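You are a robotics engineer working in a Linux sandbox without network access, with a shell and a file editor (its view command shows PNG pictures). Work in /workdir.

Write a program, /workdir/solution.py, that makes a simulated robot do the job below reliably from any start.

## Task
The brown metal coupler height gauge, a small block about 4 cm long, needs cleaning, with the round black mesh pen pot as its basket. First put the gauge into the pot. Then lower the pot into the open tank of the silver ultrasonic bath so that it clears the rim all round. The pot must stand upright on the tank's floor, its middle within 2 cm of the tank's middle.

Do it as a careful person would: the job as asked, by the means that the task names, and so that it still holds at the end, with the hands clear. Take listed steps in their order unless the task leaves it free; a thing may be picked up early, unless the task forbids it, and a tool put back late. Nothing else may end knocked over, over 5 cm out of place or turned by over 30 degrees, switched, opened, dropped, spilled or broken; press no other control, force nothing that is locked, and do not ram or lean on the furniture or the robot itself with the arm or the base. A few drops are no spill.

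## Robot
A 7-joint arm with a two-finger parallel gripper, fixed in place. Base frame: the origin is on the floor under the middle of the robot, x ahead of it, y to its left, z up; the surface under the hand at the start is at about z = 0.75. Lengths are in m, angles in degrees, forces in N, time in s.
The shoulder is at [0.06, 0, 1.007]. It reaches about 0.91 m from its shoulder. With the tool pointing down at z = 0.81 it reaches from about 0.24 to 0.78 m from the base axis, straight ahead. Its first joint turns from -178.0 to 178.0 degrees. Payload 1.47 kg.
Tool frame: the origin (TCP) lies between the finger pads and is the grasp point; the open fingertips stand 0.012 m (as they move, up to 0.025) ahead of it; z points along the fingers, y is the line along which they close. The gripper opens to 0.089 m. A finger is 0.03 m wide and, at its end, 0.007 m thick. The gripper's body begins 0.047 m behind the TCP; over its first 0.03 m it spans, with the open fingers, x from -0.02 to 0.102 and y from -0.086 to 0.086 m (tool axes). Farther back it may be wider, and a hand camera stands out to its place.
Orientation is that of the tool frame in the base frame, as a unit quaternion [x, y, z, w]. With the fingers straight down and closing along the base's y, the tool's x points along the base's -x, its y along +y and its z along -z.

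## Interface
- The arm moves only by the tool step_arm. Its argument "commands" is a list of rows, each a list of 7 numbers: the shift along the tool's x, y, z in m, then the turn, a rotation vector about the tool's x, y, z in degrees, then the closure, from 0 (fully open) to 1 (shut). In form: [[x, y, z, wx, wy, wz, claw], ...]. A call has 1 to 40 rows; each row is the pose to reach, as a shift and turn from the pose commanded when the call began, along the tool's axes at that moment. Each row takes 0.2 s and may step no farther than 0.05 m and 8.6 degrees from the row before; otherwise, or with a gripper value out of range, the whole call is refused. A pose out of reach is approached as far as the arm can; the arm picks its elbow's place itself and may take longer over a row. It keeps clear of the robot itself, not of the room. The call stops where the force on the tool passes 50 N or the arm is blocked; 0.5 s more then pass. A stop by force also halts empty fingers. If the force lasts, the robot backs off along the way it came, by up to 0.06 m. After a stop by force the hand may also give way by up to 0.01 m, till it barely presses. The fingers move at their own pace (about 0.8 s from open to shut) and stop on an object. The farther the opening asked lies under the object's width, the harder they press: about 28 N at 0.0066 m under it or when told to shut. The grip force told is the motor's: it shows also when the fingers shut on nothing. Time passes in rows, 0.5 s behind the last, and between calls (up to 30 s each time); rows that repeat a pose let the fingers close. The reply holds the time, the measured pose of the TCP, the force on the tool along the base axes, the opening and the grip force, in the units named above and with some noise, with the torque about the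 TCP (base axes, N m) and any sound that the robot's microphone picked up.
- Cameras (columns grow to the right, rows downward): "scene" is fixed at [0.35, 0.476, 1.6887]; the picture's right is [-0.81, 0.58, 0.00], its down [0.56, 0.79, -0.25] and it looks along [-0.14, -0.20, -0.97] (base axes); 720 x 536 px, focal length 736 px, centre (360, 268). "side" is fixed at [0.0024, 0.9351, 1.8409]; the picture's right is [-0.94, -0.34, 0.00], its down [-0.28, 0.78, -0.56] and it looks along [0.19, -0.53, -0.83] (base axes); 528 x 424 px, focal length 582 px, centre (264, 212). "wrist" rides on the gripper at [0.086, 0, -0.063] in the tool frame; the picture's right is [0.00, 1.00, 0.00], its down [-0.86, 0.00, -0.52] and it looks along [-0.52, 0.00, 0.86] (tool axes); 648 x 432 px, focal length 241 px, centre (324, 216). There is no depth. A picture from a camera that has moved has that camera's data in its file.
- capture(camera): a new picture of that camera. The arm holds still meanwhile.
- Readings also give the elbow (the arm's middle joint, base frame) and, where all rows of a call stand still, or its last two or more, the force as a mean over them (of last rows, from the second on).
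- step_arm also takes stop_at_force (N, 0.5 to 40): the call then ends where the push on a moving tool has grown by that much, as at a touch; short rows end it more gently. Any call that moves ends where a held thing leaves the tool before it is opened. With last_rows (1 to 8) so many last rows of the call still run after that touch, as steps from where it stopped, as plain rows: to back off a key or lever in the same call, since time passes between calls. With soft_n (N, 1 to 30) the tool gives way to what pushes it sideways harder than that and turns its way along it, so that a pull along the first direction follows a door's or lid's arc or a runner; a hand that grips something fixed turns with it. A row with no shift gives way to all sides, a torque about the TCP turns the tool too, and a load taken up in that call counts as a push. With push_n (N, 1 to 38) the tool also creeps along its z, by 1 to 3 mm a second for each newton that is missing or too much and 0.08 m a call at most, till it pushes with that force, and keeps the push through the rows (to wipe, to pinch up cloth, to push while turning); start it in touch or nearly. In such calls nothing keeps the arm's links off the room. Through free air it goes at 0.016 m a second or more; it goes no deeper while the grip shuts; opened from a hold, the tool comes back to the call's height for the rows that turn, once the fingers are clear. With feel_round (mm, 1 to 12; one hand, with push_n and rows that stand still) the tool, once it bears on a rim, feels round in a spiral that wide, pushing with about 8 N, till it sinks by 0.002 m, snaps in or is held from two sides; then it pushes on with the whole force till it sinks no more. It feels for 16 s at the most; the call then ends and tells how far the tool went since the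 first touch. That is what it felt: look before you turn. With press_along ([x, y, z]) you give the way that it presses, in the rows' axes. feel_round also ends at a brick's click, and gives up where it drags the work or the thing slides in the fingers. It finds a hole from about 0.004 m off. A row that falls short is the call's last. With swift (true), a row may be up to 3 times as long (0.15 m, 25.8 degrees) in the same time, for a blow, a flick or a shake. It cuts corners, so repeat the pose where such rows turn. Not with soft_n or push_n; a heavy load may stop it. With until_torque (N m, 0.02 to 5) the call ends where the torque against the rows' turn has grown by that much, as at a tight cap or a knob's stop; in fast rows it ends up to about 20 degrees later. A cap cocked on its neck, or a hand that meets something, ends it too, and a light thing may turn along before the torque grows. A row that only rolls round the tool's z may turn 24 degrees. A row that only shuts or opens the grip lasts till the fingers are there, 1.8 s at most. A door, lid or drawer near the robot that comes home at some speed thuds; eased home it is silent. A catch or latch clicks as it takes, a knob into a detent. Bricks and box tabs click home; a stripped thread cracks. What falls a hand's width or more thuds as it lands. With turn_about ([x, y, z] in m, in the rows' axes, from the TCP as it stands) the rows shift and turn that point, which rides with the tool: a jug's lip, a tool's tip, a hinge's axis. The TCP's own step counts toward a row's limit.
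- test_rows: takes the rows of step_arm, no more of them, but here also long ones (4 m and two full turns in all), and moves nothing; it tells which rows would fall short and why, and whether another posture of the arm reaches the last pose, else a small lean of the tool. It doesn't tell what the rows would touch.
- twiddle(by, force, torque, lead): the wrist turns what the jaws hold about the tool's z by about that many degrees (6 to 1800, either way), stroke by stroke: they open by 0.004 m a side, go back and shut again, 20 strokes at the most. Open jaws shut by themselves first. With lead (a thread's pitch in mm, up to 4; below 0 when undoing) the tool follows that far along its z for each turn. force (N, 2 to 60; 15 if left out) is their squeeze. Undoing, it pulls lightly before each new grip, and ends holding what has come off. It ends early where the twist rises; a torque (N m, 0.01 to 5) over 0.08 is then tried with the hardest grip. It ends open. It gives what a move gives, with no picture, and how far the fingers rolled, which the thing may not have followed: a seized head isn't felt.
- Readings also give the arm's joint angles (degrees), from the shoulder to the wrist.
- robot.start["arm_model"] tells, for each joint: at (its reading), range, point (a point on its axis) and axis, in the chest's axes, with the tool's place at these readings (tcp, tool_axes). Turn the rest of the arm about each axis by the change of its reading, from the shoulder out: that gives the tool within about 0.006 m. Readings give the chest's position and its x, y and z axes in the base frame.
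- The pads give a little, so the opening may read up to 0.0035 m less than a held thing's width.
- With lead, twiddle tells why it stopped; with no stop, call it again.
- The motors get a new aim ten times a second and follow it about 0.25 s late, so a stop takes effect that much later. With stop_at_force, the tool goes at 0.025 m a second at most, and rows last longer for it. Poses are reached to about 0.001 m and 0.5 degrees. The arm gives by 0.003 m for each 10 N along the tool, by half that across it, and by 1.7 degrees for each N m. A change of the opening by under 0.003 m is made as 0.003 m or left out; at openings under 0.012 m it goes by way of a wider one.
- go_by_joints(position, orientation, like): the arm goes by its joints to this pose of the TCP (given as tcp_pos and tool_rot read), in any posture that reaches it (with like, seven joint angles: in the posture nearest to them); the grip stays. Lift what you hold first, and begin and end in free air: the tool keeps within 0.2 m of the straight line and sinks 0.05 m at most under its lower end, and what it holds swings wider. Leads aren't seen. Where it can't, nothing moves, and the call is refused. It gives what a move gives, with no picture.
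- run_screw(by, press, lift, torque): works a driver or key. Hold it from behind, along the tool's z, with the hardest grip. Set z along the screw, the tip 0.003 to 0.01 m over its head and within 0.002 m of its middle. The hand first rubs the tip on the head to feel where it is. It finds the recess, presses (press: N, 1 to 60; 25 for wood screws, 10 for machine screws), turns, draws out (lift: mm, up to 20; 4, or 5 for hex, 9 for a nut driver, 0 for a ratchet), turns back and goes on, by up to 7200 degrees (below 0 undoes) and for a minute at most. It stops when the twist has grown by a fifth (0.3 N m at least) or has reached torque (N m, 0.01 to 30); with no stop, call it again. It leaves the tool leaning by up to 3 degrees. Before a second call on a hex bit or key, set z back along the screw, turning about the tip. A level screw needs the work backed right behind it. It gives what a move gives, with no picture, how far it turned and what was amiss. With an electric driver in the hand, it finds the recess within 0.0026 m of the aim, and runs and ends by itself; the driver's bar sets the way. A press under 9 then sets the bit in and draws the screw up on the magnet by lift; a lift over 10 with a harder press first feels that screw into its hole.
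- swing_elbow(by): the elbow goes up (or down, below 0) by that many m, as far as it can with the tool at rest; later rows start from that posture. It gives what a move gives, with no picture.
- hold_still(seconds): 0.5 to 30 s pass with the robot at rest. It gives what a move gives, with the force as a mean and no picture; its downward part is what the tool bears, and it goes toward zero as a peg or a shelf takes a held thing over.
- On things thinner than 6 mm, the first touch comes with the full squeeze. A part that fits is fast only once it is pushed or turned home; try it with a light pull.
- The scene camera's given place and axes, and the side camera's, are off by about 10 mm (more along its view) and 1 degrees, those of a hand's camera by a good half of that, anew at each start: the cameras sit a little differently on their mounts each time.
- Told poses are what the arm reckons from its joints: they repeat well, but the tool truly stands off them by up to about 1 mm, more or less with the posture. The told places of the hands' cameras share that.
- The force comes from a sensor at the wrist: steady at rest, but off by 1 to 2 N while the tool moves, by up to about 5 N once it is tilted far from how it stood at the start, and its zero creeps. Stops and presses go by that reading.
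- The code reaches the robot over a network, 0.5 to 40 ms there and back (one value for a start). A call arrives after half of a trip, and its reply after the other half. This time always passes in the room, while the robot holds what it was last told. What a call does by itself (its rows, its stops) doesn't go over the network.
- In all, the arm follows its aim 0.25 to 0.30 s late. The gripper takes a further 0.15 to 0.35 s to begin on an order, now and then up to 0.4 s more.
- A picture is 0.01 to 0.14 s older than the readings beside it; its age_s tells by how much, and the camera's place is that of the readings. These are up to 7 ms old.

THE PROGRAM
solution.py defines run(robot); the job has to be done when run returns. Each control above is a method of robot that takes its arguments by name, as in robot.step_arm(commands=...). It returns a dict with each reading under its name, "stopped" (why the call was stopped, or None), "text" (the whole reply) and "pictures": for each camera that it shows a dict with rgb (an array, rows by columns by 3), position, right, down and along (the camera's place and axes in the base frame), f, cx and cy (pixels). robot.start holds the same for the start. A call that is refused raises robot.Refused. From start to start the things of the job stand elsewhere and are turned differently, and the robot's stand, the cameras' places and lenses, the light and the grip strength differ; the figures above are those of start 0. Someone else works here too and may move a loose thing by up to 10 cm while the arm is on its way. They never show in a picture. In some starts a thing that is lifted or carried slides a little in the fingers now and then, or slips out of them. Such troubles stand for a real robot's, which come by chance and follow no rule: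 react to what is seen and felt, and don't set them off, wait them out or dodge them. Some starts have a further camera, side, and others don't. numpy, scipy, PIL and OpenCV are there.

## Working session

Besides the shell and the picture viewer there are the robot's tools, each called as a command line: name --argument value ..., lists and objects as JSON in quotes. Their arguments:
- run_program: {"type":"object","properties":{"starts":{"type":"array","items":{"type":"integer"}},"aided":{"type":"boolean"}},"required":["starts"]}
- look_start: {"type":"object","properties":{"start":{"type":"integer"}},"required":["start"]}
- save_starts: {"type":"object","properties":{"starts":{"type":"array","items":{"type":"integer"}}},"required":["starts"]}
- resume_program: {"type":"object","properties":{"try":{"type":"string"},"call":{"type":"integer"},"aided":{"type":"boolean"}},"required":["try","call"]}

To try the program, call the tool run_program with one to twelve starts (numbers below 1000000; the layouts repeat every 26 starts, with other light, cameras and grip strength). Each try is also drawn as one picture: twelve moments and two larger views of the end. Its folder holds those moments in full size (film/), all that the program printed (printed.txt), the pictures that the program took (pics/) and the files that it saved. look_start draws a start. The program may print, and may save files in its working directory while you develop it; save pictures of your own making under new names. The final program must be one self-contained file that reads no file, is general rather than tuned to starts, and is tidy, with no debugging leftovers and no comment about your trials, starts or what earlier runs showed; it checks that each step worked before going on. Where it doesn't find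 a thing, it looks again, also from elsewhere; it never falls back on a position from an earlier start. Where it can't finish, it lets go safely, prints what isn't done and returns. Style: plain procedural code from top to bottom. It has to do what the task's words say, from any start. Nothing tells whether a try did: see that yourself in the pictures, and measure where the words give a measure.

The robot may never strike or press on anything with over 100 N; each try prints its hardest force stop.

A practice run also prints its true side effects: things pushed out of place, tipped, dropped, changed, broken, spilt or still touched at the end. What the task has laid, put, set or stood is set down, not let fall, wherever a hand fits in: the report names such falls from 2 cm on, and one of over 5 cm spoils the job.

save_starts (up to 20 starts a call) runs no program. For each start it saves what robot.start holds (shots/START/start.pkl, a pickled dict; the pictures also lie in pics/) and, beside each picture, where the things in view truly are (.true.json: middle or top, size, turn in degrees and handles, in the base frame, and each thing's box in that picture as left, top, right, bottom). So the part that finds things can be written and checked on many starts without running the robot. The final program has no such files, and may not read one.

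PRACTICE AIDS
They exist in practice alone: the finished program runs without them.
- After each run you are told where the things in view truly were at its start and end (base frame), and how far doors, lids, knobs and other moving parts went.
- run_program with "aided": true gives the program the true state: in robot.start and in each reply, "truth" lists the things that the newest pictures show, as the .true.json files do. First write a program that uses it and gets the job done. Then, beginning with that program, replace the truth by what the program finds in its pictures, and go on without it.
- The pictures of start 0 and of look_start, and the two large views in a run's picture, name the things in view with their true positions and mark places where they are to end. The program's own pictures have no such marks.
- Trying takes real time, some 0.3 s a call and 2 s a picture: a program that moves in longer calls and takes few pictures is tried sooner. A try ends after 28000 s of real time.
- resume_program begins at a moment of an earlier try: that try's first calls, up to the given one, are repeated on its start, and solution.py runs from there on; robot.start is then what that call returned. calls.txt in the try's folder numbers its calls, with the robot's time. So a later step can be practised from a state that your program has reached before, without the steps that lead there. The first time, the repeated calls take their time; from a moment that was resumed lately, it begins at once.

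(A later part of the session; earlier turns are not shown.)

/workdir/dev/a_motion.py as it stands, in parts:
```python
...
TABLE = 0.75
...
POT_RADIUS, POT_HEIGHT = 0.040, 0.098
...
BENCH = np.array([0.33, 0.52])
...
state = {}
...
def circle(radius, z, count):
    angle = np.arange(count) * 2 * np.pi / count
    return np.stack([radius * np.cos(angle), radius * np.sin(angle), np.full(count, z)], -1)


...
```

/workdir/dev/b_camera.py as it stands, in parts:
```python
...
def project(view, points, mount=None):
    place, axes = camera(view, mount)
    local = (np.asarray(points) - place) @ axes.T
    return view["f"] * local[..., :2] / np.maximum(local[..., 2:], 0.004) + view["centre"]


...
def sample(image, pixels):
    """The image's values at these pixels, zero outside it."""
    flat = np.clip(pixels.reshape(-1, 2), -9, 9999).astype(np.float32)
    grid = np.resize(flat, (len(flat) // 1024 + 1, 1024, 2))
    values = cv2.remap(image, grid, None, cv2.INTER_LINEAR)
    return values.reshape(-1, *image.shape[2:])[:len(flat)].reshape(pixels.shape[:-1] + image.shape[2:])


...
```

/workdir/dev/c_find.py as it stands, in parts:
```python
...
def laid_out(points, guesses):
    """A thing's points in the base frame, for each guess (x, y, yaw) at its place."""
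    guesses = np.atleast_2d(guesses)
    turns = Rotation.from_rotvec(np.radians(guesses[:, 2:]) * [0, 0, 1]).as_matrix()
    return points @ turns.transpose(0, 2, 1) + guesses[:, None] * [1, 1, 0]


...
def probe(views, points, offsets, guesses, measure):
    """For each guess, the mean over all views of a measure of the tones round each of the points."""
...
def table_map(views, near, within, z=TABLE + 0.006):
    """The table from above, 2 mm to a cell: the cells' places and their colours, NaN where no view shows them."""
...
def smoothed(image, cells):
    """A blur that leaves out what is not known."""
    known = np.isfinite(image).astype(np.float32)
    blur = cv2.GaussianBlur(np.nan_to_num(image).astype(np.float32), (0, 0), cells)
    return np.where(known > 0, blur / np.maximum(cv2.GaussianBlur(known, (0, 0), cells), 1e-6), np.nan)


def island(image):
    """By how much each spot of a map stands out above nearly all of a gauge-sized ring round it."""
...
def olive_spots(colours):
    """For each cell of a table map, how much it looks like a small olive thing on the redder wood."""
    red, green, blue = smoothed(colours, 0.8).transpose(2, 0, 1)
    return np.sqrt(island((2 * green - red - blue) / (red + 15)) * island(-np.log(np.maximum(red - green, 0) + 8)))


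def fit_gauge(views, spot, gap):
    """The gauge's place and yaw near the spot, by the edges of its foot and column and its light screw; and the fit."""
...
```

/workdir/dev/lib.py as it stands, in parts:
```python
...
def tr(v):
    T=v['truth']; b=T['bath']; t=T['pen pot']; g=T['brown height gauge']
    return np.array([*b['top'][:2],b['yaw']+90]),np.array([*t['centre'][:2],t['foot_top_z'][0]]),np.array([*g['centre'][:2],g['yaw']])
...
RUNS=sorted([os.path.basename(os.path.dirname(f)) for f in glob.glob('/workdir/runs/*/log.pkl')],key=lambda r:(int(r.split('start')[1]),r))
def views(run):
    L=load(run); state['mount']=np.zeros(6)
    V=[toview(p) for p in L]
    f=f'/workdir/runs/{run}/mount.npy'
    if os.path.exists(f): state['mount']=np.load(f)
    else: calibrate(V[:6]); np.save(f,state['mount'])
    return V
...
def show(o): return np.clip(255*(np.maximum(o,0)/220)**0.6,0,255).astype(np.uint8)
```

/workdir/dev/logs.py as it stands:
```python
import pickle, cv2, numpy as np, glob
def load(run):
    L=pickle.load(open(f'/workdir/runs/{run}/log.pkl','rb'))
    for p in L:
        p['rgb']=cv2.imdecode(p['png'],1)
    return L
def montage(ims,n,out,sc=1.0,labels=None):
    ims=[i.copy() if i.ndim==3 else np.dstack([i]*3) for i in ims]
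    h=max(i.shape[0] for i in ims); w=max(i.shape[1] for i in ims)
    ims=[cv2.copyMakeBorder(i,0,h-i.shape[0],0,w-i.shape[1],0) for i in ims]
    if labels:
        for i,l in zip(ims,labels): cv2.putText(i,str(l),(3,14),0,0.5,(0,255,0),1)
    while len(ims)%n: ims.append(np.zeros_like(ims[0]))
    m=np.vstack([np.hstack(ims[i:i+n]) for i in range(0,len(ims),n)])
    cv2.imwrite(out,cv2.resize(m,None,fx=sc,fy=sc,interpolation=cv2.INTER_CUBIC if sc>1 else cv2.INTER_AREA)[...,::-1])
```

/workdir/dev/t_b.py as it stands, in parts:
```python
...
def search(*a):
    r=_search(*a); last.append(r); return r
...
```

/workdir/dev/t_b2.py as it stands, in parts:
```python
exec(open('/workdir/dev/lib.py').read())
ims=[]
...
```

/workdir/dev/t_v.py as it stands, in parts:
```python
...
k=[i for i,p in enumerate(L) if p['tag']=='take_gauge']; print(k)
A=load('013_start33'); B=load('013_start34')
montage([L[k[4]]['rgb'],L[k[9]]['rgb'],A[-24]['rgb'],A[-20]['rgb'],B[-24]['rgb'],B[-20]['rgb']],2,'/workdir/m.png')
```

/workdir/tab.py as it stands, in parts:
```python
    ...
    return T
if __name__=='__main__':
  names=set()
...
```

View /workdir/m.png

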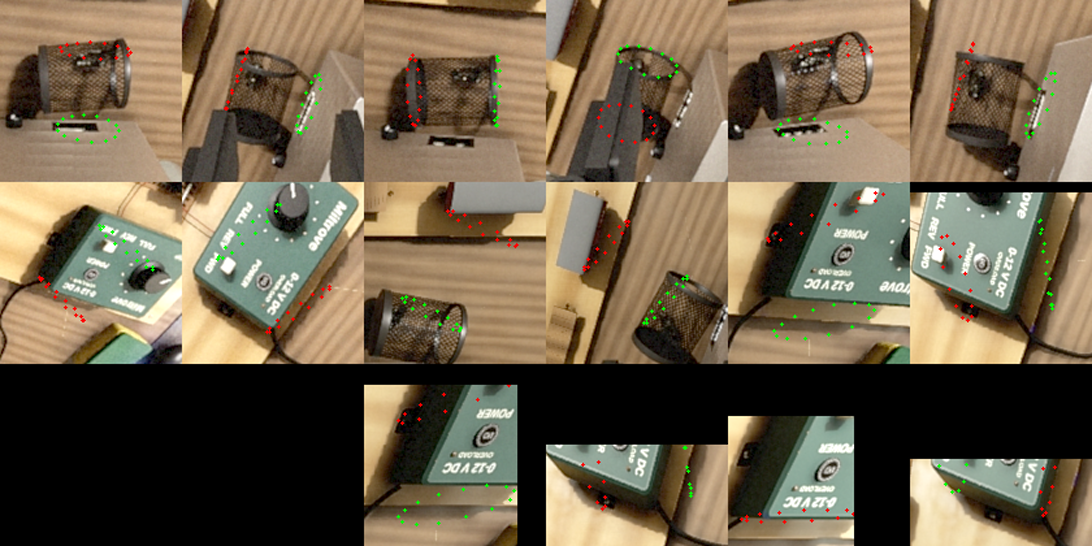

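```bash
cd /workdir; cat > dev/t_f.py <<'E'
exec(open('/workdir/dev/lib.py').read())
def on_its_side(points):
    return np.asarray(points)[..., ::-1] * [1, 1, -1] + [-POT_HEIGHT / 2, 0, TABLE + POT_RADIUS]

def edge_directions(view, blur):
    slope = cv2.Sobel(view["tones"][..., 0], -1, 1, 0) + 1j * cv2.Sobel(view["tones"][..., 0], -1, 0, 1)
    sums = cv2.GaussianBlur(np.dstack([(slope ** 2).real, (slope ** 2).imag, np.abs(slope) ** 2]), (0, 0), blur)
    return np.dstack([-sums[..., :2] / (sums[..., 2:] + EPS), np.ones_like(view["free"])]) * view["free"][..., None]
EPS=0.3
def find_fallen_pot(views, near, within):
    def score(blur, count):
        fields = [edge_directions(view, blur) for view in views]
        rings = on_its_side([circle(POT_RADIUS - 0.001, z, count) for z in (0.003, POT_HEIGHT - 0.003)]).reshape(-1, 3)
        def lined_up(guesses):
            total = 0
            for view, field in zip(views, fields):
                pixels = project(view, laid_out(rings, guesses)).reshape(len(guesses), 2, count, 2)
                way = (np.roll(pixels, 1, 2) - np.roll(pixels, -1, 2))
                length = np.linalg.norm(way, axis=-1)
                way = (way @ [1, 1j]) ** 2 / (length + 1e-6)
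                shown = sample(field, pixels)
                total = total + np.array([shown[..., 0] * way.real + shown[..., 1] * way.imag, shown[..., 2] * length+2]).sum(-1)
            r=total[0] / total[1]
            lined_up.r=r
            return np.sqrt(np.maximum(r,0).prod(1))
        return lined_up

    count = int(within / 0.006)
    pot, f0 = search(score(2.0, 12), [*near[:2], 0], (0.006, 0.006, 12), (count, count, 7))
    s=score(1.0, 32)
    pot, fit = search(s, pot, (0.0015, 0.0015, 2.5), (5, 5, 4)); s(pot[None])
    B=probe(views, on_its_side(circle(0.022, 0, 16)), [0, np.array([POT_HEIGHT, 0, 0])], pot, lambda a,b: np.tanh((b-a)[...,0]/0.35))
    return pot+[0,0,180*(B[0]<0)],f0,fit,B,s.r
if __name__=='__main__':
  ims=[]
  for run,k in (('013_start33',-24),('013_start33',-18),('013_start33',-12),('013_start33',-6),('013_start34',-24),('013_start34',-18),('013_start34',-12),('013_start34',0),('012_start15',-24)):
    V=views(run); S=V[k:][:6]; t=time.time()
    r=find_fallen_pot(S,BENCH,0.25); print(run,k,*r,round(time.time()-t,1),S[-1]['truth'].get('pen pot',{}).get('centre'),flush=True)
    for v in (S[0],S[3]):
        im=show(v['rgb']).copy()
        for z,c in((0,(255,0,0)),(POT_HEIGHT,(0,255,0))):
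            for p in project(v,laid_out(on_its_side(circle(.04,z,14)),r[0])[0]): cv2.circle(im,tuple(np.round(p).astype(int).tolist()),1,c,-1)
        c=np.round(project(v,[*r[0][:2],.79])).astype(int); im=cv2.copyMakeBorder(im,300,300,300,300,0)[c[1]+230:c[1]+370,c[0]+230:c[0]+370]
        ims.append(im)
  montage(ims,6,'/workdir/m.png',1.3)
E
python dev/t_f.py
```

```text
013_start33 -24 [ 0.288  0.463 96.   ] 0.3946622226329245 0.3505459714816606 [-0.8852] [[0.4117 0.2984]] 1.4 [0.29, 0.465, 0.789]
013_start33 -18 [ 0.288  0.469 96.   ] 0.4617738827596744 0.42148137666551566 [-0.9419] [[0.4886 0.3636]] 1.5 [0.29, 0.465, 0.789]
013_start33 -12 [ 0.288  0.463 96.   ] 0.4052010547328064 0.38048245890817844 [-0.9266] [[0.408  0.3548]] 1.4 [0.29, 0.465, 0.789]
013_start33 -6 [ 0.2895  0.4705 98.5   ] 0.37160777676392354 0.2991817856578477 [-0.8786] [[0.3021 0.2963]] 1.5 [0.29, 0.465, 0.789]
013_start34 -24 [ 0.312   0.5185 -2.5   ] 0.45665020959341085 0.3521012498596108 [0.2738] [[0.3116 0.3979]] 1.4 [0.302, 0.506, 0.789]
013_start34 -18 [ 0.3135  0.5185 -2.5   ] 0.4264517869723373 0.33389531635459707 [0.5162] [[0.3156 0.3533]] 1.4 [0.302, 0.506, 0.789]
013_start34 -12 [ 0.3135  0.5215 -2.5   ] 0.48380565578302587 0.3932841997254191 [0.535] [[0.3306 0.4679]] 1.4 [0.302, 0.506, 0.789]
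013_start34 0 [  0.2505   0.628  182.    ] 0.33848158554131896 0.302096448126948 [-0.5085] [[0.4028 0.2266]] 1.2 [0.288, 0.405, 0.799]
012_start15 -24 [  0.2475   0.418  175.    ] 0.3857433489197586 0.32647921983948924 [-0.2633] [[0.4903 0.2174]] 1.3 None
```

View /workdir/m.png

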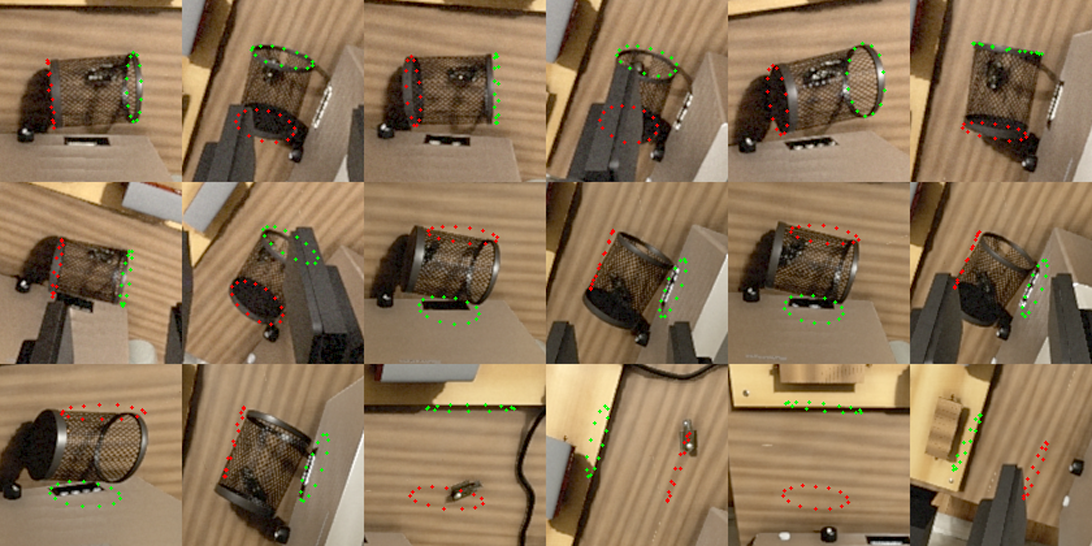

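```bash
cd /workdir; python - <<'E'
s=open('dev/t_f.py').read()
a=s.index('def edge_directions'); b=s.index("if __name__")
new='''
def side_outline(view, guesses):
    """The lying pot's outline as this view sees it, from its middle, for each guess (x, y, yaw)."""
    middle = guesses * [1, 1, 0] + [0, 0, TABLE + POT_RADIUS]
    axis = laid_out(np.array([[1.0, 0, 0]]), guesses * [0, 0, 1])[:, 0]
    side = np.cross(axis, middle - view["place"])
    side /= np.linalg.norm(side, axis=1, keepdims=True)
    bulge = np.cross(side, axis) * -np.sign((axis * (middle - view["place"])).sum(1, keepdims=True))
    return middle, np.stack([axis, side, bulge], 1)
def find_fallen_pot(views, near, within):
    def score(gap, count):
        t = np.linspace(0.3, np.pi-0.3, count)
        end = np.column_stack([np.full(count, POT_HEIGHT / 2), POT_RADIUS * np.cos(t), POT_RADIUS * np.sin(t)])
        flank = np.linspace([-0.04, POT_RADIUS-0.001, 0], [0.04, POT_RADIUS-0.001, 0], count)
        shape = np.vstack([end, -end, flank, -flank])
        def f(guesses):
            total, seen = 0, 0.15*count
            for view in views:
                middle, axes = side_outline(view, guesses)
                outer, inner = [project(view, middle[:, None] + (1+g) * shape @ axes) for g in (gap, -gap)]
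                free = sample(view["free"], outer) * sample(view["free"], inner)
                lighter = np.tanh((sample(view["tones"], outer) - sample(view["tones"], inner))[..., 0] / 0.35)
                total = total + (free*lighter).reshape(len(guesses),4,-1).sum(2); seen = seen + free.reshape(len(guesses),4,-1).sum(2)
            f.r=total/seen
            return f.r.mean(1)
        return f
    count = int(within / 0.007)
    pot, f0 = search(score(0.2, 4), [*near[:2], 0], (0.007, 0.007, 12), (count, count, 7))
    s=score(0.07, 12)
    pot, fit = search(s, pot, (0.0015, 0.0015, 2.5), (6, 6, 6)); s(pot[None])
    B=probe(views, on_its_side(circle(0.022, 0, 16)), [0, np.array([POT_HEIGHT, 0, 0])], pot, lambda a,b: np.tanh((b-a)[...,0]/0.35))
    return pot+[0,0,180*(B[0]<0)],f0,fit,B,s.r
'''
open('dev/t_f.py','w').write(s[:a]+new+s[b:])
E
python dev/t_f.py
```

```text
013_start33 -24 [  0.305    0.4315 146.5   ] 0.6905715 0.36494234 [-0.2196] [[0.3422 0.2797 0.2421 0.5957]] 1.0 [0.29, 0.465, 0.789]
013_start33 -18 [  0.308    0.4375 -11.5   ] 0.74749845 0.3540129 [0.4376] [[0.2695 0.4551 0.1268 0.5647]] 1.1 [0.29, 0.465, 0.789]
013_start33 -12 [ 0.289   0.4615 93.5   ] 0.7579878 0.74210864 [-0.885] [[0.259  0.8977 0.8661 0.9457]] 1.0 [0.29, 0.465, 0.789]
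013_start33 -6 [ 0.288  0.462 96.   ] 0.79656065 0.6534834 [-0.7664] [[-0.0069  0.9014  0.7717  0.9478]] 1.1 [0.29, 0.465, 0.789]
013_start34 -24 [ 0.302  0.505 79.   ] 0.7576037 0.6899992 [0.8068] [[0.7971 0.2319 0.9523 0.7786]] 1.0 [0.302, 0.506, 0.789]
013_start34 -18 [ 0.302   0.5085 81.5   ] 0.7107708 0.6664217 [0.6222] [[0.7645 0.2014 0.9477 0.7522]] 1.1 [0.302, 0.506, 0.789]
013_start34 -12 [ 0.302  0.505 79.   ] 0.7890682 0.75823903 [0.9114] [[0.9243 0.2927 0.9521 0.8639]] 1.0 [0.302, 0.506, 0.789]
013_start34 0 [  0.289   0.408 117.5  ] 0.72501874 0.3695885 [-0.7799] [[0.4639 0.224  0.376  0.4144]] 1.1 [0.288, 0.405, 0.799]
012_start15 -24 [  0.412    0.7385 163.    ] 0.7385877 0.39291957 [-0.5611] [[0.6709 0.3543 0.293  0.2534]] 1.0 None
```

View /workdir/m.png

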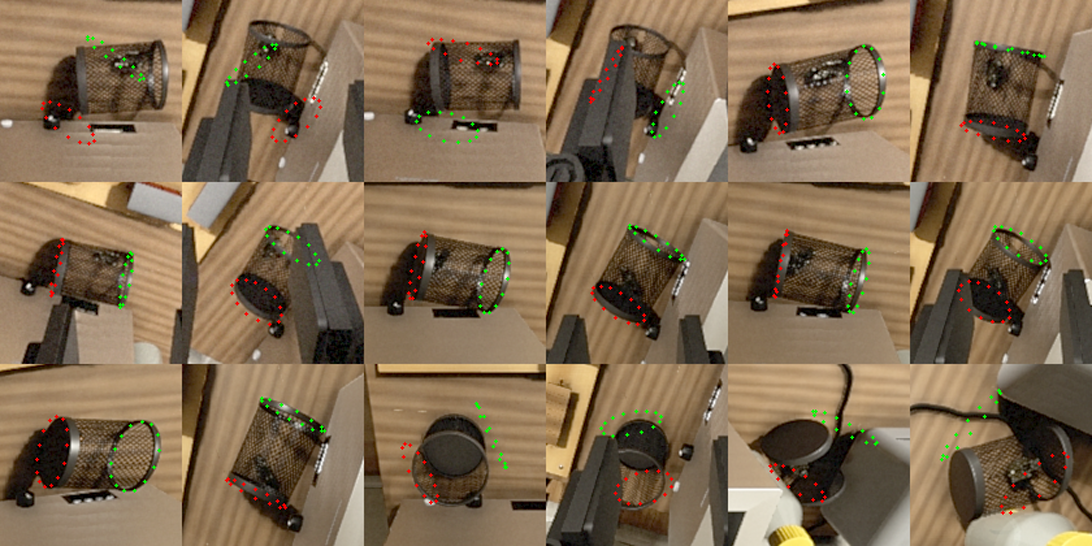

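```bash
cd /workdir; sed -i 's/int(within \/ 0.007)/int(within \/ 0.004)/; s/score(0.2, 4), \[\*near\[:2\], 0\], (0.007, 0.007, 12), (count, count, 7)/score(0.1, 4), [*near[:2], 0], (0.004, 0.004, 10), (count, count, 9)/; s/(0.0015, 0.0015, 2.5), (6, 6, 6)/(0.001, 0.001, 2), (5, 5, 5)/; s/score(0.07, 12)/score(0.06, 12)/' dev/t_f.py; python dev/t_f.py
```

```text
013_start33 -24 [ 0.289  0.462 94.   ] 0.6468782 0.668364 [-0.8344] [[-0.0173  0.913   0.8505  0.9272]] 3.3 [0.29, 0.465, 0.789]
013_start33 -18 [ 0.289  0.467 94.   ] 0.6742724 0.67210245 [-0.9185] [[0.0756 0.8578 0.8267 0.9283]] 3.1 [0.29, 0.465, 0.789]
013_start33 -12 [ 0.289  0.462 94.   ] 0.71661925 0.7296131 [-0.8964] [[0.242  0.8731 0.8613 0.942 ]] 3.2 [0.29, 0.465, 0.789]
013_start33 -6 [ 0.289  0.463 96.   ] 0.7184295 0.64525217 [-0.7079] [[0.0086 0.8627 0.7636 0.9461]] 3.2 [0.29, 0.465, 0.789]
013_start34 -24 [ 0.302  0.509 80.   ] 0.69987935 0.6975094 [0.8774] [[0.7269 0.3355 0.948  0.7795]] 3.1 [0.302, 0.506, 0.789]
013_start34 -18 [ 0.302  0.508 80.   ] 0.7063594 0.66297746 [0.6213] [[0.7474 0.1791 0.9496 0.7758]] 3.2 [0.302, 0.506, 0.789]
013_start34 -12 [ 0.303  0.51  80.   ] 0.7858412 0.7653711 [0.8957] [[0.7725 0.4911 0.9342 0.8637]] 3.3 [0.302, 0.506, 0.789]
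013_start34 0 [ 0.18   0.559 90.   ] 0.59167856 0.49224398 [-0.4579] [[0.3208 0.4126 0.6047 0.6309]] 3.3 [0.288, 0.405, 0.799]
012_start15 -24 [  0.412   0.731 174.   ] 0.64322406 0.366184 [-0.5267] [[0.4836 0.3958 0.3386 0.2467]] 3.3 None
```

```bash
cd /workdir; cat > dev/t_g.py <<'E'
exec(open('/workdir/dev/lib.py').read())
rows=[]
for run in RUNS:
    if not run[:3] in('010','011','013'): continue
    L=load(run); V=views(run); b,p,g0=tr(V[5]); state.update(bath=b,pot=p)
    for v,q in zip(V,L):
        if v['tag'] in('g110','g45','take_gauge'):
            g=q['belief']['gauge'] if 'belief' in q else np.array([*(v['pose'][:2]),g0[2]])
            t=tr(v)[2]; d=np.linalg.norm(t[:2]-g[:2])
            seen,fit=fit_gauge([v],g,0.0012)
            places,colours=table_map([v],g,0.04); near=np.linalg.norm(places[...,:2]-g[:2],axis=-1)<0.01
            ol=olive_spots(colours)[near].max()
            red,green,blue=smoothed(colours,0.8).transpose(2,0,1)
            hue=island((2*green-red-blue)/(red+15))[near].max(); dk=island(-np.log(np.maximum(red-green,0)+8))[near].max()
            rg=island(-(red-green)/(red+8))[near].max()
            rows.append((d<0.012,fit,ol,hue,dk,rg,d,np.linalg.norm(seen[:2]-g[:2]),run,round(v['pose'][2],2)))
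for r in sorted(rows,key=lambda r:(r[0],r[2])):
    if not r[0] or r[2]<0.14: print(r[0],np.round(r[1:8],3),r[8:])
A=np.array([r[1:6] for r in rows if r[0]]); print(len(A),np.sort(A,0)[:4])
E
python dev/t_g.py
```

```text
False [0.247 0.    0.001 0.    0.001 0.067 0.005] ('011_start16', np.float64(0.83))
False [0.26  0.    0.    0.009 0.    0.06  0.013] ('010_start23', np.float64(0.82))
False [0.234 0.    0.001 0.    0.    0.067 0.008] ('013_start26', np.float64(0.82))
False [0.28  0.    0.    0.    0.011 0.062 0.012] ('013_start28', np.float64(0.83))
False [0.424 0.102 0.044 0.29  0.091 0.014 0.006] ('011_start4', np.float64(0.9))
False [0.427 0.174 0.039 0.894 0.069 0.02  0.004] ('011_start16', np.float64(0.89))
True [0.63  0.    0.    0.849 0.087 0.004 0.002] ('010_start1', np.float64(0.83))
True [0.41  0.    0.    0.    0.    0.003 0.004] ('011_start4', np.float64(0.89))
True [0.502 0.    0.    0.    0.    0.005 0.006] ('011_start4', np.float64(0.86))
True [0.504 0.    0.    0.    0.    0.005 0.004] ('011_start4', np.float64(0.89))
True [0.557 0.    0.    0.    0.    0.012 0.011] ('011_start4', np.float64(0.87))
True [0.398 0.    0.    0.    0.    0.003 0.005] ('011_start4', np.float64(0.89))
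True [0.542 0.    0.    0.    0.    0.001 0.004] ('011_start4', np.float64(0.89))
True [0.422 0.    0.    0.    0.    0.002 0.008] ('011_start22', np.float64(0.89))
True [0.359 0.    0.    0.    0.    0.008 0.006] ('011_start22', np.float64(0.86))
True [0.4   0.    0.    0.    0.    0.007 0.008] ('011_start22', np.float64(0.89))
True [0.426 0.    0.    0.    0.    0.002 0.008] ('011_start22', np.float64(0.89))
True [0.393 0.    0.    0.    0.    0.009 0.007] ('011_start22', np.float64(0.84))
True [0.327 0.    0.    0.    0.    0.009 0.007] ('011_start22', np.float64(0.89))
True [0.627 0.    0.    0.872 0.122 0.002 0.001] ('013_start27', np.float64(0.83))
True [0.598 0.1   0.018 0.859 0.133 0.004 0.009] ('011_start4', np.float64(0.9))
True [0.578 0.139 0.022 1.05  0.136 0.003 0.   ] ('013_start34', np.float64(0.83))
103 [[0.327  0.     0.     0.     0.    ]
 [0.3589 0.     0.     0.     0.    ]
 [0.3926 0.     0.     0.     0.    ]
 [0.3985 0.     0.     0.     0.    ]]
```

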